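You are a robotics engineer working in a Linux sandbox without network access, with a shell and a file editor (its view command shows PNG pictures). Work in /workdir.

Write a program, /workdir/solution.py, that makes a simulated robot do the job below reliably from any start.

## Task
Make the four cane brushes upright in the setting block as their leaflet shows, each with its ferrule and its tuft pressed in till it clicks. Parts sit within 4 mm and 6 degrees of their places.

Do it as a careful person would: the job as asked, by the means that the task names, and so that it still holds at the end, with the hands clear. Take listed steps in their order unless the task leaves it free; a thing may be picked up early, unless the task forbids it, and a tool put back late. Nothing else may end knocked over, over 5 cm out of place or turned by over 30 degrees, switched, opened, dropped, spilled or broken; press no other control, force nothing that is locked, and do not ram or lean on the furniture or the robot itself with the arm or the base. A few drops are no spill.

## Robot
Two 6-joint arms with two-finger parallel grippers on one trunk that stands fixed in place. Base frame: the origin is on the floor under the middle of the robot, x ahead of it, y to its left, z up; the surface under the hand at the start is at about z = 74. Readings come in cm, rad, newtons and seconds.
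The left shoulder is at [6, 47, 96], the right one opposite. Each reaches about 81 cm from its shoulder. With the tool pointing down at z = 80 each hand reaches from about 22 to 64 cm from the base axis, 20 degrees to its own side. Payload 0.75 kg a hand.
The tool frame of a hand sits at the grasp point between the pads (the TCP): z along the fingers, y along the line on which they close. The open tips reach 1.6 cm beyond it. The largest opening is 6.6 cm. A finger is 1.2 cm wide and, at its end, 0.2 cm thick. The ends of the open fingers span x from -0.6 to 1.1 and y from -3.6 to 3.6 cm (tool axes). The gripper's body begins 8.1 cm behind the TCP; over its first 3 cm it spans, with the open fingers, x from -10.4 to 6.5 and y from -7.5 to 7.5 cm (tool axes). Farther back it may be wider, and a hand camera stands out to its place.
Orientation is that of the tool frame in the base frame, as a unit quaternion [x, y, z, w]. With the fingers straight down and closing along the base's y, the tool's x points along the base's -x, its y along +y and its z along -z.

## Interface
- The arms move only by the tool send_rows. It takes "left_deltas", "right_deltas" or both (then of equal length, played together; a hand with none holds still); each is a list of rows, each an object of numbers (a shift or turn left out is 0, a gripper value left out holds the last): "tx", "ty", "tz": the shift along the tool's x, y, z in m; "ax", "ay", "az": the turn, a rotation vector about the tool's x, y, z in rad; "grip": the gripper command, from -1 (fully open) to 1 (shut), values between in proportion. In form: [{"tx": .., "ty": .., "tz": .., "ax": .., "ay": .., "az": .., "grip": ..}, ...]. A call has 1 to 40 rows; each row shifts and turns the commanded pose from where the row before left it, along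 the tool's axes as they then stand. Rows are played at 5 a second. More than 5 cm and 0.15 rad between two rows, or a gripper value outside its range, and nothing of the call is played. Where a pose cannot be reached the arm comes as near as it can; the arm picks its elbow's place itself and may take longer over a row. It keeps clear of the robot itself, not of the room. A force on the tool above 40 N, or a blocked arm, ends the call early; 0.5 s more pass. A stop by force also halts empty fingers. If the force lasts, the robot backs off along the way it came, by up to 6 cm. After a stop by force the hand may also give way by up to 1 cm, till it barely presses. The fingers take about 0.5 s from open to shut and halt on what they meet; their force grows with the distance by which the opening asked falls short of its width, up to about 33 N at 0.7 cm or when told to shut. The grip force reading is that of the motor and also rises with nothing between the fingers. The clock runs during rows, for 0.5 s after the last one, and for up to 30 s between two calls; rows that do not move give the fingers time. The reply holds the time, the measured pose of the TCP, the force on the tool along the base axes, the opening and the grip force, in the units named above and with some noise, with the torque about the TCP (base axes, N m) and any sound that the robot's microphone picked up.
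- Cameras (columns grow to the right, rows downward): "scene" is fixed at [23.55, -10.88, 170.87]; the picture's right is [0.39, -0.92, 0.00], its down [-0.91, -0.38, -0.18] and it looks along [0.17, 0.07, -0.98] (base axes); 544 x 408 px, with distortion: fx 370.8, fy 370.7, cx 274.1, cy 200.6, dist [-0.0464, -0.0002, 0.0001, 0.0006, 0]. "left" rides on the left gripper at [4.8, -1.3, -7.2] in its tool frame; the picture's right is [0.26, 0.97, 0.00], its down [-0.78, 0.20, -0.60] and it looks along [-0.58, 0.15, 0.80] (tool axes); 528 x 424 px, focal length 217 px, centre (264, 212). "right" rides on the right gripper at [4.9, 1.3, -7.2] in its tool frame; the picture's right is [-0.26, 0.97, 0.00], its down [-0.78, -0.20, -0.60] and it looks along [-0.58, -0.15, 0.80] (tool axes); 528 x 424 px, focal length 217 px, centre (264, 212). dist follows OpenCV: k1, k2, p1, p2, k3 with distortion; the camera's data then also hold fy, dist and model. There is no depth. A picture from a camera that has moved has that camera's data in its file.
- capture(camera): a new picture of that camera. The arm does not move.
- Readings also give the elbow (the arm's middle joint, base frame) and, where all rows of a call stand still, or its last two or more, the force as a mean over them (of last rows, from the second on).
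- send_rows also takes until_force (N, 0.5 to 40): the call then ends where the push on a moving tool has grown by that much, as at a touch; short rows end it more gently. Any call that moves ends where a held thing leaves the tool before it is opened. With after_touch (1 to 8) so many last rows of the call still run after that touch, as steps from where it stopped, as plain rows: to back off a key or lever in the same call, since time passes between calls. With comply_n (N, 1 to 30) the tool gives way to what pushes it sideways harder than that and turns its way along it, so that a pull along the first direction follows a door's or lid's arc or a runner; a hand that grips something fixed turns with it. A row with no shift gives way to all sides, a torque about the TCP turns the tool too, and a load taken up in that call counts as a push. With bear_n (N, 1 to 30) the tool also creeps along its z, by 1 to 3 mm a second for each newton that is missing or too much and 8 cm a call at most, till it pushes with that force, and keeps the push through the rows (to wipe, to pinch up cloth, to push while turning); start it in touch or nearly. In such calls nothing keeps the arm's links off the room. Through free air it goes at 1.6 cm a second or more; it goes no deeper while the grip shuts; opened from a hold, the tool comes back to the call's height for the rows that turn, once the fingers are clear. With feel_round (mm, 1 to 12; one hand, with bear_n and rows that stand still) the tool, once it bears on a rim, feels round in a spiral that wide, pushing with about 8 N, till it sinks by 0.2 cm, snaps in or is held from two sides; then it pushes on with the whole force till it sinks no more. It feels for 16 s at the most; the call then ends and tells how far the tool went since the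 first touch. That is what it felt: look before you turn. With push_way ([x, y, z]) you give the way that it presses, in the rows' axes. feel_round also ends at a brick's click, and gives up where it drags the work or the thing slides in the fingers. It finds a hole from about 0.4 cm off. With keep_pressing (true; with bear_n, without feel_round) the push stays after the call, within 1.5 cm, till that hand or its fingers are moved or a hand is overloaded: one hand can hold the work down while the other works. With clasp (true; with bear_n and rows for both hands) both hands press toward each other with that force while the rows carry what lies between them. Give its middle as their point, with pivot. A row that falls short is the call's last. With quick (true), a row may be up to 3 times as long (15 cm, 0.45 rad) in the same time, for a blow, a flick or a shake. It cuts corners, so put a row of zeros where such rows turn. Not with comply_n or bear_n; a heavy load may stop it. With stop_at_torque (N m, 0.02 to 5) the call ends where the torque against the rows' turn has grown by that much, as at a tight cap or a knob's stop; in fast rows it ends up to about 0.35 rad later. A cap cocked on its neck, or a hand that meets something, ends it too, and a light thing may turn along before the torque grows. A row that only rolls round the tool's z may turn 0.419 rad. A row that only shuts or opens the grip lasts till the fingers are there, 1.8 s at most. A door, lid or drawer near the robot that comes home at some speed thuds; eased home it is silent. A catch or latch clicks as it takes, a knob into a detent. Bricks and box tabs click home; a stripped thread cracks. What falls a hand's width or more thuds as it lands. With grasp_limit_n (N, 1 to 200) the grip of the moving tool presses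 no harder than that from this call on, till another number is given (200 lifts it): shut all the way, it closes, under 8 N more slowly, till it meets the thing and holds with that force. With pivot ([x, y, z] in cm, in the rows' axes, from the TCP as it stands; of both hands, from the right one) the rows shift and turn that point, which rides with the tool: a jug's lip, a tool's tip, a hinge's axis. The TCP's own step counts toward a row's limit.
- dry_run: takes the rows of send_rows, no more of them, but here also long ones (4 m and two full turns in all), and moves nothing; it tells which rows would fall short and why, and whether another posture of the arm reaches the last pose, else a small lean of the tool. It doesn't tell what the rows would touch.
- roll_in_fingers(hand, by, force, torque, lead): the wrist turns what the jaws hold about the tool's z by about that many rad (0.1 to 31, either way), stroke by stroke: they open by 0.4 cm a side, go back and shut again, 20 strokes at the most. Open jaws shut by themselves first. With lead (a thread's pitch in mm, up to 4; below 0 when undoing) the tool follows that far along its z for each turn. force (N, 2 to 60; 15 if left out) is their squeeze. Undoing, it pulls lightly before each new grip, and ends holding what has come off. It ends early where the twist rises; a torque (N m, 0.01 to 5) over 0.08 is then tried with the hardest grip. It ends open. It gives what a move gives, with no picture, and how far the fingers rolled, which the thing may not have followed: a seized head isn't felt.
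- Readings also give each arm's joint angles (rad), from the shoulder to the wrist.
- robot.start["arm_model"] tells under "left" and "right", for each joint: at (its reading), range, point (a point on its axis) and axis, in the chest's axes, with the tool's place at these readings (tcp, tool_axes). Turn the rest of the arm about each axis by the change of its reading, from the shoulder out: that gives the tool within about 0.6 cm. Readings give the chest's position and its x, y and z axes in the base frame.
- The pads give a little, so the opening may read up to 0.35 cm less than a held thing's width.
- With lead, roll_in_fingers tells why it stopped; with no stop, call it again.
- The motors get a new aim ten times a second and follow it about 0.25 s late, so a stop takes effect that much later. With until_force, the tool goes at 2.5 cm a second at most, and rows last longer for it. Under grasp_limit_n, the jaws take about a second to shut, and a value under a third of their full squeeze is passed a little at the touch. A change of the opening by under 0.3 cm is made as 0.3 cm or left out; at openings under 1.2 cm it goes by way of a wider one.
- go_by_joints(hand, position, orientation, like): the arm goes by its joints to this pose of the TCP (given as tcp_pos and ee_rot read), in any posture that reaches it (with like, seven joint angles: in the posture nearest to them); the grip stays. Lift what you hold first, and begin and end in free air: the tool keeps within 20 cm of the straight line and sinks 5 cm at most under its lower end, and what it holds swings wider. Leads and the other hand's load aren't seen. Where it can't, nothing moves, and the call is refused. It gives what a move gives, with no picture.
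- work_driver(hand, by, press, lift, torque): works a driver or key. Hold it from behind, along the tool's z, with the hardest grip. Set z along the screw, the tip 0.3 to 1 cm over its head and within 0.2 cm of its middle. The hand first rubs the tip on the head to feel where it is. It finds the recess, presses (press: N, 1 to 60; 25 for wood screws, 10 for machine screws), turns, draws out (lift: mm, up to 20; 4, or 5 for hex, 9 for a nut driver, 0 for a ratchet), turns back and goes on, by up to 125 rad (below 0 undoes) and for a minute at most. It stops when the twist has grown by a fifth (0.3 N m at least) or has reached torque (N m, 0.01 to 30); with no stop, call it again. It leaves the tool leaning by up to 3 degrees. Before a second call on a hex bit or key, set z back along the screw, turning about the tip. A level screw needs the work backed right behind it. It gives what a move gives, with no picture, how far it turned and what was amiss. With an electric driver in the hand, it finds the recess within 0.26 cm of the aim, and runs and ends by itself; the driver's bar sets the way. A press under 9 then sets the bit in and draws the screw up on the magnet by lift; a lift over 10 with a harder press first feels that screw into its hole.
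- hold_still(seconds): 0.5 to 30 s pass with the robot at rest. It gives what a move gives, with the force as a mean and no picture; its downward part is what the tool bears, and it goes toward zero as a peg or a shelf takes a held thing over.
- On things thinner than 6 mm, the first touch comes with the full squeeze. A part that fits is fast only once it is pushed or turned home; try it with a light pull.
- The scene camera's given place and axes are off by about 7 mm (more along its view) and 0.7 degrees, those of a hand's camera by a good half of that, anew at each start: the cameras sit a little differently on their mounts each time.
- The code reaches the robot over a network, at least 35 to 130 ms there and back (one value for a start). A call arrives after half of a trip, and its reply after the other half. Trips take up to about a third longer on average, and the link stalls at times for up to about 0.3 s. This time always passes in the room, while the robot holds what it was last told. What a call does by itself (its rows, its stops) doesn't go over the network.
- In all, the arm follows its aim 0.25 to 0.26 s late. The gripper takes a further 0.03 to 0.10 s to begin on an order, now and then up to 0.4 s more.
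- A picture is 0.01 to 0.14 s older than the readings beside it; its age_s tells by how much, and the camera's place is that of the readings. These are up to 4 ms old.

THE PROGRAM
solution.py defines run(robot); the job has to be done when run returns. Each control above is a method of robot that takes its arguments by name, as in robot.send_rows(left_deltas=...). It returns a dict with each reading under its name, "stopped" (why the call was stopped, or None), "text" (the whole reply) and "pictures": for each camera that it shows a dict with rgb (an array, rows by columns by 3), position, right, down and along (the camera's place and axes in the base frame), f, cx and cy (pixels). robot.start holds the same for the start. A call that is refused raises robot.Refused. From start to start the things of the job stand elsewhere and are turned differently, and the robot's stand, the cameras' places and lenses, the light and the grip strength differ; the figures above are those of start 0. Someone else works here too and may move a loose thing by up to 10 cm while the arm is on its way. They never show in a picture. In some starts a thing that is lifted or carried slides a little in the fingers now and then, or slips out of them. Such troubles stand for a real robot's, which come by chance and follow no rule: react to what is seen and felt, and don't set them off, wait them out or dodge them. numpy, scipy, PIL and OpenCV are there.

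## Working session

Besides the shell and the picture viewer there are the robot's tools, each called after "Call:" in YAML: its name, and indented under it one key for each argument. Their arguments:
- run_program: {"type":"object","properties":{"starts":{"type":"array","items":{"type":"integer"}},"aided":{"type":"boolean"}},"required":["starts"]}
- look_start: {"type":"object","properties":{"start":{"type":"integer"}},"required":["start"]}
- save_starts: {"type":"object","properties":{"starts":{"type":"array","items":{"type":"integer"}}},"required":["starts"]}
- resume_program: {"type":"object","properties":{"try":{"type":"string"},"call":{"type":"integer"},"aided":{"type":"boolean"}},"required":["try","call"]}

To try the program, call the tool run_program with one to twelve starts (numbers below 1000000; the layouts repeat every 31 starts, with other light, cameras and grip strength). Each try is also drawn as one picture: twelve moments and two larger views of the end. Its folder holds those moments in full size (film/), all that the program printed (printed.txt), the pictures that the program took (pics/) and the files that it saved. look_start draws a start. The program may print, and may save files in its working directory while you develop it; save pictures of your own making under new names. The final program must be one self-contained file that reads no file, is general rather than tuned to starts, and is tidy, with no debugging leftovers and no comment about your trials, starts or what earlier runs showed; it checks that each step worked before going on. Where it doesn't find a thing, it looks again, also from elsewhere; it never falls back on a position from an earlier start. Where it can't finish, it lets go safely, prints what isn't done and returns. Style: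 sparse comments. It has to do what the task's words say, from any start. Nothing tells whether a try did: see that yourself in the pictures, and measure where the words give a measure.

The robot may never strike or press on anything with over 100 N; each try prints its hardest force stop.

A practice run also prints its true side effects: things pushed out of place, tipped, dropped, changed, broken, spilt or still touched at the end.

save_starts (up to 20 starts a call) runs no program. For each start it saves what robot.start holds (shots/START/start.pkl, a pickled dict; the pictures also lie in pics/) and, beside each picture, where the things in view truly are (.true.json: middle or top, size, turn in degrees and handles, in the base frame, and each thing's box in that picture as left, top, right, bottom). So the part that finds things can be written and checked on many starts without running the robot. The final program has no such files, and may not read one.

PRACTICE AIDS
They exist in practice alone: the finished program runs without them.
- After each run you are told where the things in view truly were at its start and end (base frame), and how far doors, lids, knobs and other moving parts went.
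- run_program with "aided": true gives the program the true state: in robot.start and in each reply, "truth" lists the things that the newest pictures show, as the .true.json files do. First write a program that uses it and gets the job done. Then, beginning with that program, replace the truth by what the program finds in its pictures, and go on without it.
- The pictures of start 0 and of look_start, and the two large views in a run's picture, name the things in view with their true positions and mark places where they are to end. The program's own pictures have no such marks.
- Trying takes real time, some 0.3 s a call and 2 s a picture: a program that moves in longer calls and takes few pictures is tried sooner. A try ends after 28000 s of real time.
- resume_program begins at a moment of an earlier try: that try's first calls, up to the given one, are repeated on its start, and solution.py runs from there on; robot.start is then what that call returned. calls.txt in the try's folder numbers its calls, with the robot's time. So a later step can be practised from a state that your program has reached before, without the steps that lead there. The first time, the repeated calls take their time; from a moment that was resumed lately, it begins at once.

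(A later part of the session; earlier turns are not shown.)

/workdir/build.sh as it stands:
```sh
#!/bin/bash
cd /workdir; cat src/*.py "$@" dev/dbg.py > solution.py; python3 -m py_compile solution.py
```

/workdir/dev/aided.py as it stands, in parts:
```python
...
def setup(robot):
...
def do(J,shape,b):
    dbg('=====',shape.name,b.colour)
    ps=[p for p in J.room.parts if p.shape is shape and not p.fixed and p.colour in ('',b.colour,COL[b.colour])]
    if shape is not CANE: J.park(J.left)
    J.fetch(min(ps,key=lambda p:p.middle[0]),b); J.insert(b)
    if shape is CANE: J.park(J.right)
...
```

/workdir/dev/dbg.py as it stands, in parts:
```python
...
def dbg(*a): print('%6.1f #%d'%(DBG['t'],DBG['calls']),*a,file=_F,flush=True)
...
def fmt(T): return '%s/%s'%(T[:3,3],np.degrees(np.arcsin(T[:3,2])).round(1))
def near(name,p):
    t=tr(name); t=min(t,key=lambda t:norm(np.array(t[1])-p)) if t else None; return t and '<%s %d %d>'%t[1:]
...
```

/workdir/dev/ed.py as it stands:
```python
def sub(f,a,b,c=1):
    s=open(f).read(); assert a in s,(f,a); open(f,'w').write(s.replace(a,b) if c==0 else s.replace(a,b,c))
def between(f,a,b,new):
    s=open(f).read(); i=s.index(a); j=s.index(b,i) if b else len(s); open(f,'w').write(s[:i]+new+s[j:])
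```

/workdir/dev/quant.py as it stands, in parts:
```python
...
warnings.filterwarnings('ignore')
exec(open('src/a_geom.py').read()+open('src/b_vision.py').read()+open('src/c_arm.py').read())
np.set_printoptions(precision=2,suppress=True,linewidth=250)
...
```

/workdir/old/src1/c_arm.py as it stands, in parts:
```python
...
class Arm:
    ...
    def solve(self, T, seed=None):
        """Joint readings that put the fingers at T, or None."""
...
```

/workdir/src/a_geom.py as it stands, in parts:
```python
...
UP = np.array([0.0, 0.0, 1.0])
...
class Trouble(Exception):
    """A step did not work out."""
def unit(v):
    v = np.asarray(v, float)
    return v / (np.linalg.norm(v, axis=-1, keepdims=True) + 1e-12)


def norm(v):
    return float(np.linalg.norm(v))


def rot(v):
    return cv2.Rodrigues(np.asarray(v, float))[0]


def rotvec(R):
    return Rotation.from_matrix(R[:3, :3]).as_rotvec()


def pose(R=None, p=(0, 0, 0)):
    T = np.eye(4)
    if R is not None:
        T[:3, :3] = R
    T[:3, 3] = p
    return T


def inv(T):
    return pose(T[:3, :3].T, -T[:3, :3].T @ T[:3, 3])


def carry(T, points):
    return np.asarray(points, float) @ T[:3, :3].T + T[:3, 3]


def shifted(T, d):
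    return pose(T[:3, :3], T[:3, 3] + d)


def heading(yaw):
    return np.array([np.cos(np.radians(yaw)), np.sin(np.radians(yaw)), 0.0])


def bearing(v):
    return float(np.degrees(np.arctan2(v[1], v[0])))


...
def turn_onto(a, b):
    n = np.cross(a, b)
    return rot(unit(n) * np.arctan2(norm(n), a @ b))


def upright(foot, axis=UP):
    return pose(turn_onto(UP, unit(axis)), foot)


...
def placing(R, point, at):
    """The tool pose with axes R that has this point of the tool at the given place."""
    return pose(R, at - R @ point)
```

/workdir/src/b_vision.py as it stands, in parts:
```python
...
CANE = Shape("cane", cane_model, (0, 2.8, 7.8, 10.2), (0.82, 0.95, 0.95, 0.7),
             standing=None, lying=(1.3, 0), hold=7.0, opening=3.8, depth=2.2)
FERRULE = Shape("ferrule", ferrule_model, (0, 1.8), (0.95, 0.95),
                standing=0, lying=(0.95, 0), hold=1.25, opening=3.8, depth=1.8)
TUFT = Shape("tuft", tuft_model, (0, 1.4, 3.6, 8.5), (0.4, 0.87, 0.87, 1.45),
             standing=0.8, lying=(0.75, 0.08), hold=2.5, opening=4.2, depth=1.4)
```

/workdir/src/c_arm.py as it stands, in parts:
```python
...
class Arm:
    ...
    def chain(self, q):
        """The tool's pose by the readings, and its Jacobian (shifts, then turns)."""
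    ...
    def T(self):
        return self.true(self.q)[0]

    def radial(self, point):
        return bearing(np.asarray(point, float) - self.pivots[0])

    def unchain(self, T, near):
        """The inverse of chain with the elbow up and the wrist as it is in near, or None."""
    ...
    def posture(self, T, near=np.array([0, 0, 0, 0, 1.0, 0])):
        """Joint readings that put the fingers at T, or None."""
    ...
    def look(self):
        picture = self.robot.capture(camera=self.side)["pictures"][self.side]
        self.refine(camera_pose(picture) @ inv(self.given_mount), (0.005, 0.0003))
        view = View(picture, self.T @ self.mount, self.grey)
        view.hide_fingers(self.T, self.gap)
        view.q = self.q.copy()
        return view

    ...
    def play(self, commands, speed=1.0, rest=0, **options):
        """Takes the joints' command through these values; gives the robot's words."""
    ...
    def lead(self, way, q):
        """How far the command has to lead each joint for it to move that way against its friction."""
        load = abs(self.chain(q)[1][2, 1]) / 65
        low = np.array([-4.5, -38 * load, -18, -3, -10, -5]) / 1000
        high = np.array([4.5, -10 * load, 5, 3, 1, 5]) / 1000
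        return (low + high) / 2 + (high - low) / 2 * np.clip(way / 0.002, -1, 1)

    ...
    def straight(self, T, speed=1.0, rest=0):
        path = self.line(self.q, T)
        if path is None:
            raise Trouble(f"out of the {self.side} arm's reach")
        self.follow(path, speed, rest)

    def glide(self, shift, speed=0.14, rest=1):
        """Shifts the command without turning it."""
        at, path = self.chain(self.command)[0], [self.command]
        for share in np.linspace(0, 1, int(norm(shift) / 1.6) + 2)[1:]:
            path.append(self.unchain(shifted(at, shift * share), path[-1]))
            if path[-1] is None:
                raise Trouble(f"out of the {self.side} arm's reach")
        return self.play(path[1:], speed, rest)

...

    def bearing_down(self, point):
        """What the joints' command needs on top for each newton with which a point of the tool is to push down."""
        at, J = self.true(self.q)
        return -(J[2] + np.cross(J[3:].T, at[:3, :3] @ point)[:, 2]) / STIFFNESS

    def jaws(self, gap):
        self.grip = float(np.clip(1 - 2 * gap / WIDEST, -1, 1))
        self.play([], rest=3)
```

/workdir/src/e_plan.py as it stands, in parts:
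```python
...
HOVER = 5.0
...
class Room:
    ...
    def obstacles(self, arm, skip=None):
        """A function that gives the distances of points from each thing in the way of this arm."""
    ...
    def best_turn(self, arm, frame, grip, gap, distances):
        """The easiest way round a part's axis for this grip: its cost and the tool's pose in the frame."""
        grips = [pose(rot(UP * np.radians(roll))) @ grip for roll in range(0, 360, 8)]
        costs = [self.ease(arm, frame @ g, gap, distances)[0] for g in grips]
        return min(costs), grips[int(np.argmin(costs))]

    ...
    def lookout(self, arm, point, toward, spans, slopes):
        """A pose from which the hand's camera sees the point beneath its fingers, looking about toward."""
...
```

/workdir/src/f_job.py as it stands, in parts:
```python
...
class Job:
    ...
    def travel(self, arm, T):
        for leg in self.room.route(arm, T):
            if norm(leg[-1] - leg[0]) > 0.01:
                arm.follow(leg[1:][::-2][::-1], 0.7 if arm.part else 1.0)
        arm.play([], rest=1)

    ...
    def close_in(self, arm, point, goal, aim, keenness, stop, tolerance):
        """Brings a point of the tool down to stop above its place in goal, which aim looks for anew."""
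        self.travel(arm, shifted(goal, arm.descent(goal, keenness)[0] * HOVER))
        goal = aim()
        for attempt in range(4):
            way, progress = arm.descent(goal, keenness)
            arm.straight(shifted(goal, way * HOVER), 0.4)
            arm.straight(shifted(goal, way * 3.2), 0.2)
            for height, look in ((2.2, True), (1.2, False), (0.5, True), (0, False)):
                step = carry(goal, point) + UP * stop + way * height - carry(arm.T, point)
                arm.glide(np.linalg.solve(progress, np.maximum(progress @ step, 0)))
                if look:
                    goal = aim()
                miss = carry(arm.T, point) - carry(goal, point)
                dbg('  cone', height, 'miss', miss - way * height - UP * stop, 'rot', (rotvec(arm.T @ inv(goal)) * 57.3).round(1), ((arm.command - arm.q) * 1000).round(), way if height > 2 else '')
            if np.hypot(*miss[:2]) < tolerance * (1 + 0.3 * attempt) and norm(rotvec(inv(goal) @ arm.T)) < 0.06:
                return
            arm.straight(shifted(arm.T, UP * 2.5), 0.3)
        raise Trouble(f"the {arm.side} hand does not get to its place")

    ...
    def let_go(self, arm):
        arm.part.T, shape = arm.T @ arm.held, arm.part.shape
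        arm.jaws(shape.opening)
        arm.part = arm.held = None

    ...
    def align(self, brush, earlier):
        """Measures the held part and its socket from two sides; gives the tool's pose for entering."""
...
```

```bash
cd /workdir; ls runs | tail -8; for s in 1 4; do grep -n -E "=====|pick|done|TRIAL" runs/025_start$s/dbg.txt | cut -c1-200 | head -9; grep -B12 -m1 TRIAL runs/025_start$s/dbg.txt | cut -c1-190; done; cat dev/multi.py dev/show.py dev/lib.py dev/ed.py
```

```text
022_start1
022_start4
023_start1
023_start4
024_start1
025_start1
025_start4
off
12:  47.4 #29 ===== cane red
86: 159.7 #113 done red cane [61.11  2.13 74.68]/[ 0.2  0.4 89.5] <[60.7, 1.0, 79.7] -150 0> <[60.7, 1.0, 79.7] -150 0>
87: 165.7 #115 ===== ferrule red
89: 170.0 #117 pick 55 16.72751609358279 [ 1.02  0.8   1.77  1.28 -0.62 -0.65]
109: 219.3 #153 TRIAL 15 0.12 [-11  15  16] [-7 14 20] [-7 25  9] [ 9 24  6] [23 26 -4] [26 29  4] 5.6 <[61.0, 1.0, 85.7] -44 1>
119: 242.9 #170 TRIAL 20 0.12 [-2 31 31] [ 2 13 14] [-16   7 -37] [ -2  11 -38] [  3   6 -91] [   0  -11 -136] 2.3 <[60.6, 1.0, 84.2] -44 1>
129: 261.7 #187 TRIAL 10 0.1 [14 33 92] [-2 21 11] [ 1 21 10] [16  5  8] [23 16  7] [32 10 10] 6.0 <[60.9, 1.1, 85.7] -44 1>
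139: 282.4 #204 TRIAL 15 0.2 [ 11  36 108] [-9 19 10] [-11  21   1] [ 6 24  1] [27 29 -4] [44 36  6] 5.8 <[61.2, 1.1, 85.7] -44 1>
149: 303.2 #221 TRIAL 15 0.12 [ 7 22 58] [-4 18 14] [-2 17 -6] [ 9 21 -7] [30 19 -2] [47 25  1] 5.9 <[61.1, 1.1, 85.7] -44 0>
 187.3 #130 gap 1.74 1.3122627610006863
 189.5 #132   held ferrule sup 0.65 n 22 [0.43 0.89] [1.34 0.   1.96] [44.03 -5.11 78.26]/[ 0.5 -0.6 89.2] <[43.5, -6.1, 79.1] -91 0>
 189.5 #132   held ferrule sup 0.72 n 25 [0.42 0.83] [1.31 0.01 1.98] [44.06 -5.1  78.28]/[-1.2 -0.9 88.5] <[43.5, -6.1, 79.1] -91 0>
 203.9 #140   socket 0.81 0.52 [-0.52  0.42  0.28] [60.91  2.02 74.64]/[ 0.2  0.1 89.8] <[60.7, 1.0, 79.7] -150 0>
 203.9 #140   held ferrule sup 0.51 n 39 [0.5  0.89 0.61 0.67] [ 1.39 -0.03  1.75] [61.59  1.35 88.82]/[12.2 -7.8 75.5] <[61.5, 0.2, 89.6] -55 15>
 203.9 #140   held ferrule sup 0.52 n 38 [0.5  0.89 0.65 0.61] [ 1.34 -0.03  1.75] [61.62  1.37 88.85]/[  9.8 -10.4  75.6] <[61.5, 0.2, 89.6] -55 15>
 203.9 #140   found [60.95  2.03 84.84] offset [ 0.65 -0.68  3.98]
 208.7 #145   socket 0.70 0.65 [-0.61  0.45  0.38] [60.9   2.11 74.7 ]/[ 0.1 -0.4 89.6] <[60.7, 1.0, 79.7] -150 0>
 208.7 #145   held ferrule sup 0.61 n 45 [0.52 0.89 0.66 0.61] [ 1.38 -0.01  1.76] [61.    1.89 85.37]/[12.5 -8.4 74.9] <[60.9, 0.7, 86.1] -55 15>
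 208.7 #145   held ferrule sup 0.60 n 44 [0.52 0.89 0.66 0.61] [ 1.38 -0.02  1.76] [61.01  1.89 85.37]/[12.1 -8.7 75. ] <[60.9, 0.7, 86.1] -55 15>
 208.7 #145   found [60.91  2.03 84.9 ] offset [ 0.09 -0.14  0.46]
 211.2 #147 lean 0.25833412097786745
 219.3 #153 TRIAL 15 0.12 [-11  15  16] [-7 14 20] [-7 25  9] [ 9 24  6] [23 26 -4] [26 29  4] 5.6 <[61.0, 1.0, 85.7] -44 1>
12:  46.9 #29 ===== cane red
73: 141.6 #101 done red cane [59.62  0.51 74.64]/[-1.4 -0.6 88.5] <[60.7, 1.0, 79.7] -155 0> <[60.7, 1.0, 79.7] -155 0>
74: 148.3 #104 ===== ferrule red
76: 152.7 #106 pick 50 -0.8318057298395524 [ 1.04  0.74  1.83  1.59 -0.71 -0.77]
98: 206.8 #143 TRIAL 15 0.12 [11 57 35] [-1 53  6] [-12  28  -4] [18 17 -8] [12  2 -6] [19 -7  1] 5.9 <[60.8, 1.2, 85.7] -85 1>
110: 230.6 #160 TRIAL 20 0.12 [18 59 57] [11 41 36] [ -7  26 -16] [  0  12 -16] [13 -5 -8] [ 22 -19  -3] 7.0 <[60.8, 1.3, 85.7] -84 1>
122: 250.8 #177 TRIAL 10 0.1 [ 5 48 43] [11 57 31] [ 3 30 -6] [15 15 -5] [24 10 -2] [36 -1  3] 6.7 <[61.0, 1.1, 85.7] -85 1>
134: 273.7 #194 TRIAL 15 0.2 [10 31 74] [ 9 23 44] [ -7  -2 -10] [  3  -1 -10] [ 21 -10  -4] [ 29 -14   3] 6.8 <[60.8, 1.2, 85.7] -84 1>
146: 296.7 #211 TRIAL 15 0.12 [26 50 67] [ 7 35 30] [-15   7  -6] [ 4  6 -6] [13  2 -7] [17 -5  0] 7.2 <[60.8, 1.1, 85.7] -84 1>
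 171.7 #121   held ferrule sup 0.68 n 25 [0.59 0.89] [ 1.08 -0.12  2.28] [ 41.2  -12.54  77.85]/[-0.3  0.8 89.2] <[42.2, -12.2, 79.0] -110 0>
 190.4 #130   block left sup 0.71 n 163 [-0.08  0.18 -0.04] [ 0.08 -0.14 -0.01]
 190.4 #130   socket 0.67 0.79 [-0.13  0.26  0.16] [59.27  0.36 74.68]/[ 0.   0.3 89.7] <[60.7, 1.0, 79.7] -155 0>
 190.4 #130   held ferrule sup 0.66 n 43 [0.41 0.72 0.97 0.44] [ 1.27 -0.01  1.66] [59.14 -0.04 88.55]/[  4.7 -14.2  75.1] <[60.6, 0.4, 89.3] -98 16>
 190.4 #130   held ferrule sup 0.67 n 42 [0.37 0.67 0.97 0.44] [1.24 0.   1.65] [59.16 -0.03 88.58]/[  2.3 -14.9  74.9] <[60.6, 0.4, 89.3] -98 16>
 190.4 #130   found [59.28  0.42 84.88] offset [-0.14 -0.46  3.67]
 195.3 #135   block left sup 0.70 n 160 [-0.07  0.33 -0.08] [ 0.05 -0.1  -0.02]
 195.3 #135   socket 0.67 0.78 [-0.1   0.16  0.12] [59.25  0.38 74.68]/[ 0.1  0.2 89.8] <[60.7, 1.0, 79.7] -155 0>
 195.3 #135   held ferrule sup 0.65 n 41 [0.4  0.72 0.95 0.44] [ 1.28 -0.02  1.64] [59.81  0.25 86.75]/[  4.2 -14.6  74.8] <[61.3, 0.7, 87.5] -98 16>
 195.3 #135   held ferrule sup 0.68 n 42 [0.36 0.67 0.95 0.5 ] [ 1.25 -0.    1.64] [59.83  0.26 86.77]/[  2.1 -15.2  74.6] <[61.3, 0.7, 87.5] -98 16>
 195.3 #135   found [59.27  0.41 84.88] offset [ 0.54 -0.16  1.87]
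 198.5 #137 lean 0.2598521714117096
 206.8 #143 TRIAL 15 0.12 [11 57 35] [-1 53  6] [-12  28  -4] [18 17 -8] [12  2 -6] [19 -7  1] 5.9 <[60.8, 1.2, 85.7] -85 1>
"""multi.py 'opts' run:id run:id ... -> montage"""
import sys,os,cv2,numpy as np,pickle
ims=[]
for a in sys.argv[3:]:
    r,i=a.split(':'); i=int(i)
    if i<0: i=list(pickle.load(open('/workdir/runs/%s/dbg.pkl'%r,'rb'))['views'])[i]
    os.system('python3 /workdir/dev/show.py %s %d %s'%(r,i,sys.argv[1])); ims.append(cv2.imread('/workdir/v/m.png'))
c=int(sys.argv[2])
while len(ims)%c: ims.append(ims[0]*0)
cv2.imwrite('/workdir/v/m.png',np.vstack([np.hstack(ims[i:i+c]) for i in range(0,len(ims),c)]))
import sys,pickle,cv2,numpy as np,argparse
a=argparse.ArgumentParser(); a.add_argument('run'); a.add_argument('ids',nargs='*',type=int); a.add_argument('-s',type=float,default=1); a.add_argument('-c',type=int,default=3); a.add_argument('-k',default=None); a.add_argument('-n',action='store_true'); a.add_argument('-g',type=float,default=0.8)
a=a.parse_args(); d='/workdir/runs/'+a.run; D=pickle.load(open(d+'/dbg.pkl','rb')); ims=[]
print(list(D['views'])) if not a.ids else None
for i in a.ids or list(D['views'])[:12]:
    im=cv2.imread(d+'/v%04d.png'%i); im=(255*(im/255.)**a.g).astype(np.uint8); s=a.s
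    im=cv2.resize(im,None,fx=s,fy=s,interpolation=cv2.INTER_CUBIC if s>1 else cv2.INTER_AREA)
    for f in {f.get('k',j):f for j,f in enumerate(D['fits']) if f['id']==i}.values():
        if f['id']==i and not a.n:
            for u,w in zip(f['uv'],f['w']):
                if np.abs(u).max()<2000: cv2.circle(im,tuple(((u+.5)*s-.5).round().astype(int)),1 if s>1.2 else 0,(0,255,0) if w>.4 else (0,0,255),-1)
    if D['views'].get(i,{}).get('side','scene')!='scene': im=im[::-1,::-1].copy()
    if a.k: k=[int(int(x)*s) for x in a.k.split(',')]; im=im[k[1]:k[3],k[0]:k[2]].copy()
    cv2.putText(im,str(i),(3,14),0,0.5,(0,255,255),1); ims.append(im)
h=max(i.shape[0] for i in ims); w=max(i.shape[1] for i in ims); c=min(a.c,len(ims)); M=np.zeros((-(-len(ims)//c)*h,c*w,3),np.uint8)
for k,im in enumerate(ims): M[k//c*h:k//c*h+im.shape[0],k%c*w:k%c*w+im.shape[1]]=im
cv2.imwrite('/workdir/v/m.png',M)
import pickle,numpy as np,glob,json,time
exec(''.join(open(f).read() for f in sorted(glob.glob('/workdir/src/*.py'))))
np.set_printoptions(precision=2,suppress=True,linewidth=220)
def dbg(*a): print(*a)
class Rb:
    def __init__(s,n=1): s.start=pickle.load(open('/workdir/shots/%d/start.pkl'%n,'rb'))
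_D={}
def log(run):
    if run not in _D: _D[run]=pickle.load(open('/workdir/runs/%s/dbg.pkl'%run,'rb'))
    return _D[run]
def logged(run,i):
    v=log(run)['views'][i]; V=View(dict(v['pic'],rgb=cv2.imread('/workdir/runs/%s/v%04d.png'%(run,i))[...,::-1]),v['T'].copy(),v['grey']); V.id=i; V.info=v
    V.tool=v['T']@inv(v['mount']); V.hide_fingers(V.tool,v['gap']); return V
def fmt(T): return '%s/%s'%(T[:3,3],np.degrees(np.arcsin(T[:2,2])).round(1))
def draw(V,items,s=3,c=None,w=70,h=90):
    im=np.clip(255*(V.image[...,::-1]/255)**.8,0,255).astype(np.uint8); im=cv2.resize(im,None,fx=s,fy=s,interpolation=cv2.INTER_CUBIC)
    for uv,ws in items:
        for u,k in zip(uv,ws):
            if np.abs(u).max()<2000: cv2.circle(im,tuple(((u+.5)*s-.5).round().astype(int)),1,(0,255,0) if k>.4 else (0,0,255),-1)
    if c is not None:
        u=(V.project(c)*s).astype(int); im=np.pad(im,((h*s,h*s),(w*s,w*s),(0,0)))[u[1]:u[1]+2*h*s,u[0]:u[0]+2*w*s]
    im=im[::-1,::-1].copy(); cv2.putText(im,str(V.id),(3,14),0,0.5,(0,255,255),1); return im
def montage(ims,c):
    while len(ims)%c: ims.append(ims[0]*0)
    cv2.imwrite('/workdir/v/m.png',np.vstack([np.hstack(ims[i:i+c]) for i in range(0,len(ims),c)]))
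def sub(f,a,b,c=1):
    s=open(f).read(); assert a in s,(f,a); open(f,'w').write(s.replace(a,b) if c==0 else s.replace(a,b,c))
def between(f,a,b,new):
    s=open(f).read(); i=s.index(a); j=s.index(b,i) if b else len(s); open(f,'w').write(s[:i]+new+s[j:])
```

```bash
cd /workdir; python3 - <<'E'
import sys; sys.path.insert(0,'dev')
from ed import *
f='src/c_arm.py'
between(f,"    def glide(","    def bearing_down(",'''    def glide(self, shift, roll=0.0, speed=0.14, rest=1):
        """Shifts the command and rolls it about the tool's z."""
        at, path = self.chain(self.command)[0], [self.command]
        for share in np.linspace(0, 1, int(max(norm(shift) / 1.6, abs(roll) / 0.2)) + 2)[1:]:
            path.append(self.unchain(shifted(at @ pose(rot(UP * roll * share)), shift * share), path[-1]))
            if path[-1] is None:
                raise Trouble(f"out of the {self.side} arm's reach")
        return self.play(path[1:], speed, rest)

    def descent(self, goal, keenness, outward=False):
        """A way down onto goal on which each big joint keeps turning one way against its friction.

        Gives the shift per cm of height, and the matrix that turns shifts into those joints' progress.
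        """
        q = self.posture(goal)
        if q is None:
            raise Trouble(f"out of the {self.side} arm's reach")
        rates = np.linalg.inv(self.chain(q)[1])[:3, :3]
        falling = -rates[:, 2]
        senses = np.array([1, 1, -1 if outward or falling[2] < -0.004 else 1])
        wanted = senses * np.maximum(senses * falling, keenness * np.array([0.003, 0, 0.016]))
        level = np.linalg.solve(rates[::2, :2], (wanted - falling)[::2])
        return np.r_[-level, 1], senses[:, None] * rates

    def creep(self, point, target, progress, roll=0.0):
        """One step of a point of the tool toward target in which no big joint turns back."""
        step = target - carry(self.T @ pose(rot(UP * roll)), point)
        return self.glide(np.linalg.solve(progress, np.maximum(progress @ step, 0)), roll, 0.2 if roll else 0.14)

''')
f='src/f_job.py'
sub(f,'''                step = carry(goal, point) + UP * stop + way * height - carry(arm.T, point)
                arm.glide(np.linalg.solve(progress, np.maximum(progress @ step, 0)))
''','''                arm.creep(point, carry(goal, point) + UP * stop + way * height, progress)
''')
E
cat > dev/x1.py <<'E'
def insert(self, brush):
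    right, left, room = self.right, self.left, self.room
    part = right.part
    if part.shape is CANE: return _insert(self,brush)
    shape, mouth = part.shape, brush.mouth(part.shape)
    cost, grip = room.best_turn(right, upright(mouth - UP * shape.depth), inv(right.held), 2.8, room.obstacles(right))
    goal = upright(mouth) @ grip; seat=goal
    dbg('place', cost, bearing(goal[:3, 2]), right.radial(mouth), right.posture(goal))
    self.travel(right, shifted(goal, right.descent(goal, 1,True)[0] * HOVER))
    left.jaws(0)
    self.travel(left, room.lookout(left, mouth + UP, bearing(goal[:3, 2]) - 90, (15, 18, 22, 26), (16, 24, 32)))
    for par in PAR[shape.name]:
        ok=trial(self,brush,seat,*par); right.straight(shifted(right.T, UP * 3), 0.2)
    for i in range(5):
        if trial(self,brush,seat,35,0): break
        right.straight(shifted(right.T, UP * 3), 0.2)
    else: raise Trouble('no entry')
    foot=right.held[:3,3]; mouth=brush.found
    for k in range(4):
        right.glide(-UP*0.25); dbg('  sink',carry(right.T, foot) - mouth, right.reply['right_ft_force'])
        if (carry(right.T, foot) - mouth)[2]<-shape.depth+0.5: break
    base, q0, T0 = right.command.copy(), right.q.copy(), right.T
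    for force in range(3, 37, 3):
        sunk = right.posture(shifted(T0, UP * (carry(right.T, foot) - carry(T0, foot))[2]), q0) - q0
        heard = right.play([base + sunk + force * right.bearing_down(foot)], 0.3, rest=2)
        dbg('  press', force, carry(right.T, foot) - mouth, right.reply['right_ft_force'], (rotvec(right.T @ inv(T0)) * 57.3).round(1))
        if "click" in heard: break
    right.look(), left.look()
    dbg(near(shape.name, mouth), near('cane', mouth))
    right.play([right.q + right.lead(np.zeros(6), right.q)], 0.3, rest=1)
    self.let_go(right)
    part.fixed, brush.parts[shape] = True, part
    right.straight(shifted(right.T, -3 * heading(bearing(right.T[:3, 2])) + UP * 1.5), 0.3)
    right.look(), left.look()
    dbg('done', part, fmt(part.T), near(shape.name, mouth), near('cane', mouth))
def hookpath(shape,t):
    if shape is FERRULE:
        P=[(t,.45,.05),(t,.3,.28),(t,.05,.38),(t,-.15,.42),(.7*t,-.2,.45),(15,-.25,.5),(7,-.3,.65),(0,-.3,.9)]
        return [(a,.7+d-.745*np.cos(np.radians(a)),z-.745*np.sin(np.radians(a))) for a,d,z in P]
    return [(t,-.15,-.35),(t,-.2,-.1),(t,-.2,.1),(.8*t,-.05,.2),(.55*t,.1,.35),(.3*t,.2,.5),(0,.2,.8)]
def trial(self,brush,seat,theta,e):
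    right=self.right; shape=right.part.shape; views=[]; path=hookpath(shape,theta)
    def roll(t): return np.arcsin(min(np.sin(np.radians(t)/2)/np.hypot(*right.held[:2,2]),.6))*2
    def posed(t,u,z):
        R=turn_onto((seat@right.held)[:3,2],UP)@seat[:3,:3]
        low=unit((R@rot(UP*roll(max(t,1)))@right.held[:3,2])*[1,1,0])
        return placing(R@rot(UP*roll(t)),right.held[:3,3],brush.found+low*u+np.cross(UP,low)*e-UP*z),low
    if not hasattr(brush,'found'): brush.found=brush.mouth(shape)
    if shape is TUFT and not hasattr(brush,'x'): brush.x=1
    goal,low=posed(*path[0]); way, progress = right.descent(goal, 1, True)
    right.straight(shifted(goal, way * 4.5), 0.5,rest=1); self.align(brush,views)
    right.straight(shifted(posed(*path[0])[0], way * 2.8), 0.2)
    trace=[]; B=np.array([np.cross(UP,low),low,UP])
    def rel(goal): return '%d,%d,%d'%tuple(((B@(carry(right.T, right.held[:3,3]) - carry(goal,right.held[:3,3])))*100).round())
    for height in (1.9,1.1,0.55,0.25):
        goal=shifted(posed(*path[0])[0],way*height)
        right.creep(right.held[:3,3],carry(goal,right.held[:3,3]),progress); trace.append(rel(goal))
        if height==0.55: self.align(brush,views)
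    last=theta; trace.append('|')
    for t,u,z in path:
        goal=posed(t,u,z)[0]; foot=right.held[:3,3]; target=carry(goal,foot)
        if len(trace)>5 and behind>0.15: target[2]+=behind-(0.1 if total<0.5 else -0.1)
        right.creep(foot,target,progress,roll(t)-roll(last)); last=t; trace.append(rel(goal))
        behind=(carry(right.T,foot)-carry(goal,foot))[2]
        total=(total if len(trace)>6 else 0)+max((carry(right.T,foot)-target)[2],-0.3)
        if SNAP: right.look(); self.left.look()
    right.look(); self.left.look()
    depth=(brush.found-carry(right.T,foot))[2]
    dbg('TRIAL',shape.name[:3],theta,e,' '.join(trace[2:]),'D %.2f'%depth,right.reply['right_ft_force'][2],near(right.part.shape.name,brush.found))
    return depth>0.55
SNAP=0
PAR=dict(ferrule=[(35,0),(35,.2),(35,-.2),(27,0),(27,.2),(27,-.2),(35,0.3),(35,-0.3)],tuft=[(35,0),(35,.12),(35,-.12),(22,0),(22,.12),(22,-.12)])
_insert=Job.insert; Job.insert=insert
def run(robot):
    J=setup(robot); i=int(robot.start['left_tcp_pos'][0]*100)%4
    for shape in (CANE,FERRULE,TUFT): do(J,shape,J.brushes[i])
E
./build.sh dev/aided.py dev/x1.py
```

```text
(no output)
```

Call:
run_program:
  starts: [1,4,7]
  aided: true

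```text
start 1: the program ran to its end; ended at 553 s after 330 calls; force stops 0; side effects: none; picture: runs/026_start1/film.png
truly, at the start (base frame, cm): red-bound cane middle [54.2, 15.3, 75.5], turned 168.0 degrees; copper ferrule middle [53.2, -8.9, 74.9], turned -62.0 degrees; blue-bound cane middle [45.3, 17.4, 75.5], turned 168.0 degrees; copper ferrule middle [44.2, -1.6, 74.9], turned -86.0 degrees; black-bound cane middle [58.7, 14.3, 75.5], turned 168.0 degrees; copper ferrule middle [43.7, -6.0, 74.9], turned -92.0 degrees; white-bound cane middle [49.7, 16.4, 75.5], turned 168.0 degrees; copper ferrule middle [53.5, -18.0, 74.9], turned -64.0 degrees; flax tuft middle [47.5, -28.2, 79.0], turned -80.0 degrees; iris leaf tuft middle [37.2, -30.1, 79.0], turned -80.0 degrees; pine needle tuft middle [52.6, -27.3, 79.0], turned -80.0 degrees; coconut fibre tuft middle [42.4, -29.1, 79.0], turned -80.0 degrees; tuft holder middle [44.9, -28.7, 75.1], turned -80.0 degrees; black thumb nut middle [45.2, -46.1, 74.8], turned -90.0 degrees; cane rest middle [51.8, 15.9, 74.6], turned -103.0 degrees; black thumb nut middle [50.8, -46.1, 74.8], turned -90.0 degrees
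truly, at the end (base frame, cm): red-bound cane middle [54.2, 15.4, 75.6], turned 168.0 degrees; blue-bound cane middle [45.2, 17.4, 75.6], turned 168.0 degrees; copper ferrule middle [44.2, -1.6, 74.9], turned -86.0 degrees; black-bound cane middle [58.6, 14.3, 75.6], turned 168.0 degrees; copper ferrule middle [60.8, -17.0, 83.9], turned 179.0 degrees; white-bound cane middle [60.7, -17.0, 79.7], turned -101.0 degrees; copper ferrule middle [53.5, -18.0, 74.9], turned -64.0 degrees; flax tuft middle [47.5, -28.2, 79.0], turned -80.0 degrees; iris leaf tuft middle [37.2, -30.1, 79.0], turned -80.0 degrees; pine needle tuft middle [52.6, -27.3, 79.0], turned -80.0 degrees; coconut fibre tuft middle [42.4, -29.1, 79.0], turned -80.0 degrees; tuft holder middle [44.9, -28.7, 75.1], turned -80.0 degrees; cane brush leaflet middle [81.2, -12.7, 87.3], turned -99.0 degrees; cane rest middle [51.7, 15.9, 74.6], turned -103.0 degrees; black thumb nut middle [50.8, -46.1, 74.8], turned -90.0 degrees; black thumb nut middle [45.2, -46.1, 74.8], turned -90.0 degrees
CRASH Trouble('the right arm stopped in row 4 (right hand): the held thing left the tool; the commanded pose is now the measured one')

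start 4: the program ran to its end; ended at 104 s after 68 calls; force stops 0; side effects: cane coir is still touched; picture: runs/026_start4/film.png
truly, at the start (base frame, cm): red-bound cane middle [53.6, 15.1, 75.5], turned 176.0 degrees; copper ferrule middle [43.3, -4.4, 74.9], turned -77.0 degrees; blue-bound cane middle [44.4, 15.8, 75.5], turned 176.0 degrees; copper ferrule middle [51.9, -11.6, 74.9], turned -111.0 degrees; black-bound cane middle [58.2, 14.7, 75.5], turned 176.0 degrees; copper ferrule middle [48.4, -7.5, 74.9], turned -87.0 degrees; white-bound cane middle [49.0, 15.4, 75.5], turned 176.0 degrees; copper ferrule middle [42.4, -11.8, 74.9], turned -110.0 degrees; flax tuft middle [51.4, -26.5, 79.0], turned -107.0 degrees; iris leaf tuft middle [41.4, -23.5, 79.0], turned -107.0 degrees; pine needle tuft middle [56.4, -28.0, 79.0], turned -107.0 degrees; coconut fibre tuft middle [46.4, -25.0, 79.0], turned -107.0 degrees; tuft holder middle [48.9, -25.7, 75.1], turned -107.0 degrees; black thumb nut middle [45.2, -46.1, 74.8], turned -90.0 degrees; black thumb nut middle [50.8, -46.1, 74.8], turned -90.0 degrees; cane rest middle [51.1, 15.3, 74.6], turned -95.0 degrees
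truly, at the end (base frame, cm): red-bound cane middle [53.5, 15.1, 75.6], turned 176.0 degrees; copper ferrule middle [43.3, -4.4, 74.9], turned -77.0 degrees; blue-bound cane middle [44.3, 15.8, 75.6], turned 176.0 degrees; copper ferrule middle [51.9, -11.6, 74.9], turned -111.0 degrees; black-bound cane middle [58.1, 14.7, 75.6], turned 176.0 degrees; copper ferrule middle [48.4, -7.5, 74.9], turned -87.0 degrees; white-bound cane middle [61.6, -17.7, 86.4], turned -119.0 degrees; copper ferrule middle [42.4, -11.8, 74.9], turned -110.0 degrees; flax tuft middle [51.4, -26.5, 79.0], turned -107.0 degrees; iris leaf tuft middle [41.4, -23.5, 79.0], turned -107.0 degrees; pine needle tuft middle [56.4, -28.0, 79.0], turned -107.0 degrees; coconut fibre tuft middle [46.4, -25.0, 79.0], turned -107.0 degrees; cane rest middle [51.0, 15.3, 74.6], turned -95.0 degrees; tuft holder middle [48.9, -25.7, 75.1], turned -107.0 degrees; cane brush leaflet middle [77.7, -3.8, 87.3], turned -86.0 degrees; black thumb nut middle [45.2, -46.1, 74.8], turned -90.0 degrees
CRASH Trouble('the left camera finds no place to look from')

start 7: the program ran to its end; ended at 550 s after 340 calls; force stops 1, the hardest at 40 N; side effects: ferrule is still touched; picture: runs/026_start7/film.png
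truly, at the start (base frame, cm): red-bound cane middle [47.4, 14.4, 75.5], turned 171.0 degrees; copper ferrule middle [54.2, 2.8, 74.9], turned -67.0 degrees; blue-bound cane middle [38.4, 16.0, 75.5], turned 171.0 degrees; copper ferrule middle [49.0, -5.3, 74.9], turned -67.0 degrees; black-bound cane middle [52.0, 13.6, 75.5], turned 171.0 degrees; copper ferrule middle [53.2, -3.4, 74.9], turned -112.0 degrees; white-bound cane middle [42.9, 15.2, 75.5], turned 171.0 degrees; copper ferrule middle [60.1, -27.3, 74.9], turned -126.0 degrees; flax tuft middle [47.3, -26.9, 79.0], turned -67.0 degrees; iris leaf tuft middle [37.7, -31.0, 79.0], turned -67.0 degrees; pine needle tuft middle [52.1, -24.9, 79.0], turned -67.0 degrees; coconut fibre tuft middle [42.5, -29.0, 79.0], turned -67.0 degrees; tuft holder middle [44.9, -27.9, 75.1], turned -67.0 degrees; cane rest middle [45.0, 14.8, 74.6], turned -100.0 degrees; black thumb nut middle [45.2, -46.1, 74.8], turned -90.0 degrees
truly, at the end (base frame, cm): red-bound cane middle [47.4, 14.4, 75.5], turned 171.0 degrees; blue-bound cane middle [38.4, 16.0, 75.5], turned 171.0 degrees; copper ferrule middle [59.9, -17.9, 77.7], turned -107.0 degrees; black-bound cane middle [52.0, 13.6, 75.5], turned 171.0 degrees; copper ferrule middle [53.2, -3.4, 74.9], turned -112.0 degrees; white-bound cane middle [70.4, -16.8, 75.0], turned 180.0 degrees; copper ferrule middle [60.1, -27.3, 74.9], turned -126.0 degrees; flax tuft middle [47.3, -26.9, 79.0], turned -67.0 degrees; pine needle tuft middle [52.1, -24.9, 79.0], turned -67.0 degrees; coconut fibre tuft middle [42.5, -29.0, 79.0], turned -67.0 degrees; tuft holder middle [44.9, -27.9, 75.1], turned -67.0 degrees; cane brush leaflet middle [80.0, -3.8, 87.3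], turned -85.0 degrees; cane rest middle [45.0, 14.9, 74.6], turned -100.0 degrees; black thumb nut middle [50.8, -46.1, 74.8], turned -90.0 degrees; black thumb nut middle [45.2, -46.1, 74.8], turned -90.0 degrees; black thumb nut middle [50.8, -51.5, 74.8], turned -90.0 degrees
CRASH Trouble('the right arm stopped in row 3 (right hand): the force on the tool passed its limit at 40 N (the readings are from after the stop); the commanded pose is now the measured one')
```

```bash
cd /workdir; for s in 1 7; do grep -E "=====|place|pick|done|TRIAL|press|sink|TEXT|gap" runs/026_start$s/dbg.txt | cut -c1-230; done
```

```text
  46.8 #29 ===== cane white
  64.9 #42 gap 1.74 3.8323057997275853
  96.1 #62 gap 1.78 7.117363877324098
  99.2 #65 place 0.5801511179099812 0.6286039946194854 [ 0.58  0.79  1.14 -0.35  0.83  0.85]
 134.6 #87   sink [ 0.04 -0.03  0.09] lag -0.03 [0.4, -0.4, 2.8]
 135.6 #88   sink [ 0.06 -0.07 -0.32] lag -0.12 [-1.4, -3.0, 2.5]
 136.5 #89   sink [ 0.   -0.08 -0.49] lag 0.02 [1.8, -0.4, 3.3]
 137.5 #90   sink [-0.04 -0.09 -0.94] lag -0.12 [-2.2, -2.4, 2.2]
 138.5 #91   sink [ 0.03 -0.02 -1.11] lag 0.02 [2.2, 1.3, 3.6]
 139.5 #92   sink [ 0.02  0.02 -1.39] lag 0.05 [2.6, 0.3, 3.0]
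 140.4 #93   sink [ 0.04 -0.01 -1.72] lag 0.03 [1.7, 0.9, 3.4]
 141.4 #94   sink [ 0.02 -0.09 -2.07] lag -0.00 [0.1, -0.9, 3.6]
 142.4 #95   sink [ 0.04 -0.07 -2.19] lag 0.19 [-5.5, -3.7, 5.4]
 143.4 #96   sink [ 0.15 -0.05 -2.2 ] lag 0.49 [-3.9, -2.8, 7.9]
 144.4 #97   sink [ 0.36 -0.01 -2.19] lag 0.81 [-0.3, -0.5, 9.2]
 149.0 #104 done white cane [ 61.56 -16.08  74.63]/[-0.3  0.8 89.1] <[60.7, -17.0, 79.7] -144 0> <[60.7, -17.0, 79.7] -144 0>
 154.3 #106 ===== ferrule white
 160.4 #108 pick 25 80.73294621382924 [ 0.72  0.78  1.47  0.51  0.61 -0.98]
 177.1 #121 gap 1.74 1.1583662232887866
 179.9 #123 place 0.864725241772941 8.131125218501358 29.297945186815987 [ 0.55  0.79  1.05 -0.18  0.93  0.57]
 231.0 #148 TRIAL fer 35 0 33,-6,42 40,-19,59 | 19,-28,75 18,-13,95 0,10,85 -21,24,64 -2,-2,53 18,-9,53 9,-17,62 3,-10,84 D 0.08 1.5 <[60.8, -16.5, 85.7] -164 2>
 268.9 #169 TRIAL fer 35 0.2 19,19,-1 20,22,-4 | -1,-6,8 4,0,4 0,7,-21 10,-5,1 6,12,-15 8,-4,8 -5,-5,13 8,-1,-2 D 0.98 0.7 <[60.7, -16.6, 84.7] -164 6>
 306.7 #190 TRIAL fer 35 -0.2 27,19,2 9,23,-3 | -6,15,-3 12,-13,-4 -3,-1,12 1,9,1 9,1,7 1,-9,-3 9,-13,-7 -2,4,12 D 0.85 -0.8 <[60.4, -16.7, 84.9] -164 1>
 344.2 #211 TRIAL fer 27 0 4,-13,6 12,1,39 | 3,-14,44 4,-9,70 -10,32,32 1,0,9 -8,-18,3 8,4,10 -1,-4,-25 3,-23,4 D 0.92 2.9 <[60.6, -16.4, 84.8] -158 3>
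 382.4 #232 TRIAL fer 27 0.2 0,-3,2 7,-6,43 | 11,-2,38 -8,1,3 -3,1,3 -1,14,-10 14,-5,-14 -3,0,-6 6,4,-3 -6,-14,-4 D 1.01 0.9 <[60.7, -16.4, 84.7] -157 4>
 420.4 #253 TRIAL fer 27 -0.2 -2,2,-13 -8,-6,4 | -6,-4,11 -8,9,-1 9,10,-11 23,5,-1 -8,-20,9 0,-7,14 13,6,-15 2,10,12 D 0.87 0.2 <[60.4, -16.7, 84.8] -156 4>
 459.1 #274 TRIAL fer 35 0.3 -9,-9,-10 1,14,-1 | 5,14,-33 13,10,-1 1,10,3 2,1,-6 -9,-2,6 10,-12,8 0,6,11 10,-10,4 D 0.93 4.0 <[60.5, -16.4, 84.7] -160 2>
 497.4 #295 TRIAL fer 35 -0.3 -6,-5,10 3,10,17 | 8,13,-2 11,22,-18 31,-2,7 8,0,15 0,-4,-11 -1,2,8 21,6,8 9,-15,5 D 0.92 0.9 <[60.5, -16.6, 84.8] -160 1>
 535.8 #316 TRIAL fer 35 0 10,3,13 -16,0,22 | -12,5,-13 3,-8,-3 8,13,0 14,13,8 3,-10,-14 5,-1,1 4,5,1 17,-17,17 D 0.80 1.4 <[60.8, -16.5, 84.9] -161 2>
 537.0 #317   sink [ 0.26  0.5  -0.7 ] [2.5, 0.9, 2.6]
 538.0 #318   sink [ 0.32  0.52 -0.74] [2.5, 1.4, 2.9]
 538.9 #319   sink [ 0.35  0.54 -0.9 ] [1.1, 0.8, 4.1]
 539.9 #320   sink [ 0.4   0.42 -1.23] [1.9, 0.9, 3.8]
 541.1 #321   press 3 [ 0.13  0.34 -1.74] [1.9, 1.3, 6.1] [-0.1  0.5 -0. ]
 542.5 #322   press 6 [ 0.22  0.39 -1.74] [-8.9, -6.7, 11.7] [-0.1  0.3 -0. ]
 543.6 #323   press 9 [ 0.33  0.45 -1.76] [7.1, 3.2, 16.7] [ 0.1 -0.1  0.1]
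 544.8 #324   press 12 [ 0.29  0.41 -1.77] [0.5, -1.5, 17.9] [ 0.1 -0.  -0.2]
 546.0 #325   press 15 [ 0.3   0.41 -1.79] [6.7, 5.3, 23.2] [ 0.1 -0.  -0.1]
 547.1 #326   press 18 [ 0.29  0.35 -1.82] [5.3, 1.4, 26.2] [ 0.1  0.1 -0.3]
 548.3 #327   press 21 [ 0.13  0.35 -1.99] [4.9, 2.7, 28.6] [ 0.1  0.5 -0.4]
 549.7 #328   press 24 [-0.08  0.23 -2.75] [-5.6, -3.4, 28.1] [-0.4  1.2 -0.5]
 551.1 #329   press 27 [ 0.07  0.36 -2.81] [0.5, -0.5, 36.7] [-0.   0.8 -0.4]
 553.2 #330 TEXT send_rows ['stopped in row 4 (right hand): the held thing left the tool; the commanded pose is now the measured one']
  46.5 #29 ===== cane white
  63.1 #42 gap 1.76 3.66053227315002
  94.9 #63 gap 1.76 7.066711085037911
  98.0 #66 place 0.6608559664488933 1.556685095594938 [ 0.58  0.82  1.07 -0.34  0.87  0.76]
 141.4 #98   sink [-0.08 -0.11  0.13] lag -0.06 [0.7, -0.6, 2.8]
 142.3 #99   sink [-0.06 -0.1  -0.11] lag 0.01 [0.6, 0.1, 2.8]
 143.3 #100   sink [-0.04 -0.01 -0.39] lag 0.03 [-0.3, -0.9, 4.5]
 144.3 #101   sink [-0.03  0.02 -0.7 ] lag 0.02 [-1.0, -1.3, 2.9]
 145.2 #102   sink [-0.01  0.   -1.07] lag -0.04 [1.6, 1.0, 3.8]
 146.2 #103   sink [-0.03  0.   -1.29] lag 0.04 [2.8, 1.4, 3.4]
 147.2 #104   sink [-0.01 -0.03 -1.56] lag 0.08 [2.7, 0.6, 3.7]
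 148.2 #105   sink [-0.05 -0.01 -1.78] lag 0.16 [2.9, 1.0, 3.9]
 149.1 #106   sink [-0.06 -0.03 -2.12] lag 0.12 [2.2, 1.8, 4.0]
 150.1 #107   sink [-0.02 -0.04 -2.23] lag 0.31 [0.9, 1.3, 6.3]
 151.1 #108   sink [ 0.15 -0.02 -2.26] lag 0.59 [4.5, 2.6, 6.2]
 152.0 #109   sink [ 0.24 -0.   -2.25] lag 0.90 [2.2, -0.1, 7.5]
 157.2 #116 done white cane [ 61.4  -17.01  74.58]/[-1.2  0.1 88.8] <[60.7, -17.0, 79.7] -108 0> <[60.7, -17.0, 79.7] -108 0>
 162.2 #118 ===== ferrule white
 168.4 #120 pick 25 31.145073035480646 [ 0.81  0.87  1.28 -0.21  0.6   0.41]
 186.9 #133 gap 1.76 1.1901102363154061
 189.7 #135 place 0.7173533738712676 0.76035184476902 28.517988789873677 [ 0.58  0.81  1.   -0.3   0.98  0.71]
 238.6 #160 TRIAL fer 35 0 37,-1,43 8,20,-23 | -5,14,-32 8,4,-1 1,9,1 15,-1,6 14,0,22 25,-9,40 26,2,60 24,3,92 D -0.04 5.3 <[60.4, -16.7, 85.7] -101 2>
 276.2 #181 TRIAL fer 35 0.2 29,16,-6 24,-7,8 | 9,-3,20 6,4,26 -9,19,-9 13,-2,11 -8,-21,7 -4,1,0 3,25,-4 -5,7,-3 D 0.89 -0.6 <[60.4, -16.6, 84.8] -100 2>
 313.7 #202 TRIAL fer 35 -0.2 11,1,16 -35,-32,18 | -37,-21,31 -27,-17,53 -31,9,-9 -19,3,-3 -10,-22,7 -10,-13,26 -17,-28,71 -13,-31,110 D -0.26 5.2 <[60.0, -15.7, 86.1] -100 2>
 349.9 #223 TRIAL fer 27 0 26,-21,73 -37,-83,112 | -36,-74,137 -36,-60,160 -61,7,23 -67,32,-35 -30,-22,4 -17,-29,-2 -2,18,6 10,1,-11 D 0.96 1.4 <[61.1, -15.2, 84.9] -102 1>
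 385.5 #244 TRIAL fer 27 0.2 35,24,-1 11,-77,16 | 24,-60,43 23,-46,66 17,-24,75 9,-8,78 -26,12,73 -2,-8,85 -3,10,90 4,-1,97 D -0.09 -0.3 <[60.8, -17.6, 85.9] -103 2>
 421.6 #265 TRIAL fer 27 -0.2 -2,16,-1 -78,-112,25 | -79,-102,50 -79,-87,72 -68,-55,83 -68,-35,86 -76,-29,101 -63,-18,100 -33,-25,112 -17,-18,125 D -0.38 1.2 <[60.4, -17.9, 86.1] -105 1>
 458.8 #286 TRIAL fer 35 0.3 0,7,5 68,-154,28 | 67,-144,54 66,-130,77 52,-114,86 52,-95,90 48,-72,95 17,-25,94 14,-13,99 -5,6,118 D -0.33 2.2 <[58.7, -16.6, 86.1] -105 2>
 497.1 #307 TRIAL fer 35 -0.3 15,10,-3 -3,-161,-22 | -4,-151,3 -3,-138,28 -4,-114,38 -5,-95,41 -14,-55,44 -6,-40,57 -3,-2,70 10,9,78 D 0.07 0.8 <[59.3, -18.1, 86.1] -104 1>
 534.6 #328 TRIAL fer 35 0 27,19,-8 10,-72,-6 | 9,-63,18 24,-43,48 21,-20,57 -3,-12,59 -21,7,38 -1,3,29 9,-1,22 17,8,0 D 0.89 0.2 <[60.3, -17.9, 85.1] -105 2>
 535.8 #329   sink [ 0.17  0.26 -0.9 ] [-3.1, -1.3, 1.9]
 536.8 #330   sink [ 0.23  0.33 -1.  ] [0.9, 0.6, 2.9]
 537.7 #331   sink [ 0.25  0.37 -1.21] [1.2, 1.0, 3.8]
 538.7 #332   sink [ 0.33  0.28 -1.4 ] [2.2, -0.6, 3.8]
 539.9 #333   press 3 [ 0.05  0.08 -2.22] [2.1, 0.8, 4.3] [-0.5  0.8 -0.1]
 541.3 #334   press 6 [-0.33 -0.02 -3.83] [2.6, 0.7, 3.0] [-0.9  1.8 -0.1]
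 542.8 #335   press 9 [-0.73 -0.21 -6.06] [2.0, 0.7, 4.4] [-1.2  2.6 -0.4]
 544.6 #336   press 12 [-0.81 -0.28 -8.27] [0.2, -0.5, 9.5] [-1.3  2.7 -0.2]
 546.4 #337   press 15 [-0.29 -0.02 -8.49] [-9.2, -6.3, 24.9] [-0.9  1.1  0. ]
 547.7 #338   press 18 [-0.25  0.02 -8.89] [-6.3, -5.2, 26.6] [-0.7  1.  -0.3]
 549.1 #339   press 21 [-0.24  0.01 -8.9 ] [-10.1, -6.2, 33.8] [-0.6  1.  -0.4]
 550.2 #340 TEXT send_rows ['stops so far: 1, the hardest at 40 N', 'stopped in row 3 (right hand): the force on the tool passed its limit at 40 N (the readings are from after the stop); the commanded pose is now the measured one'
```

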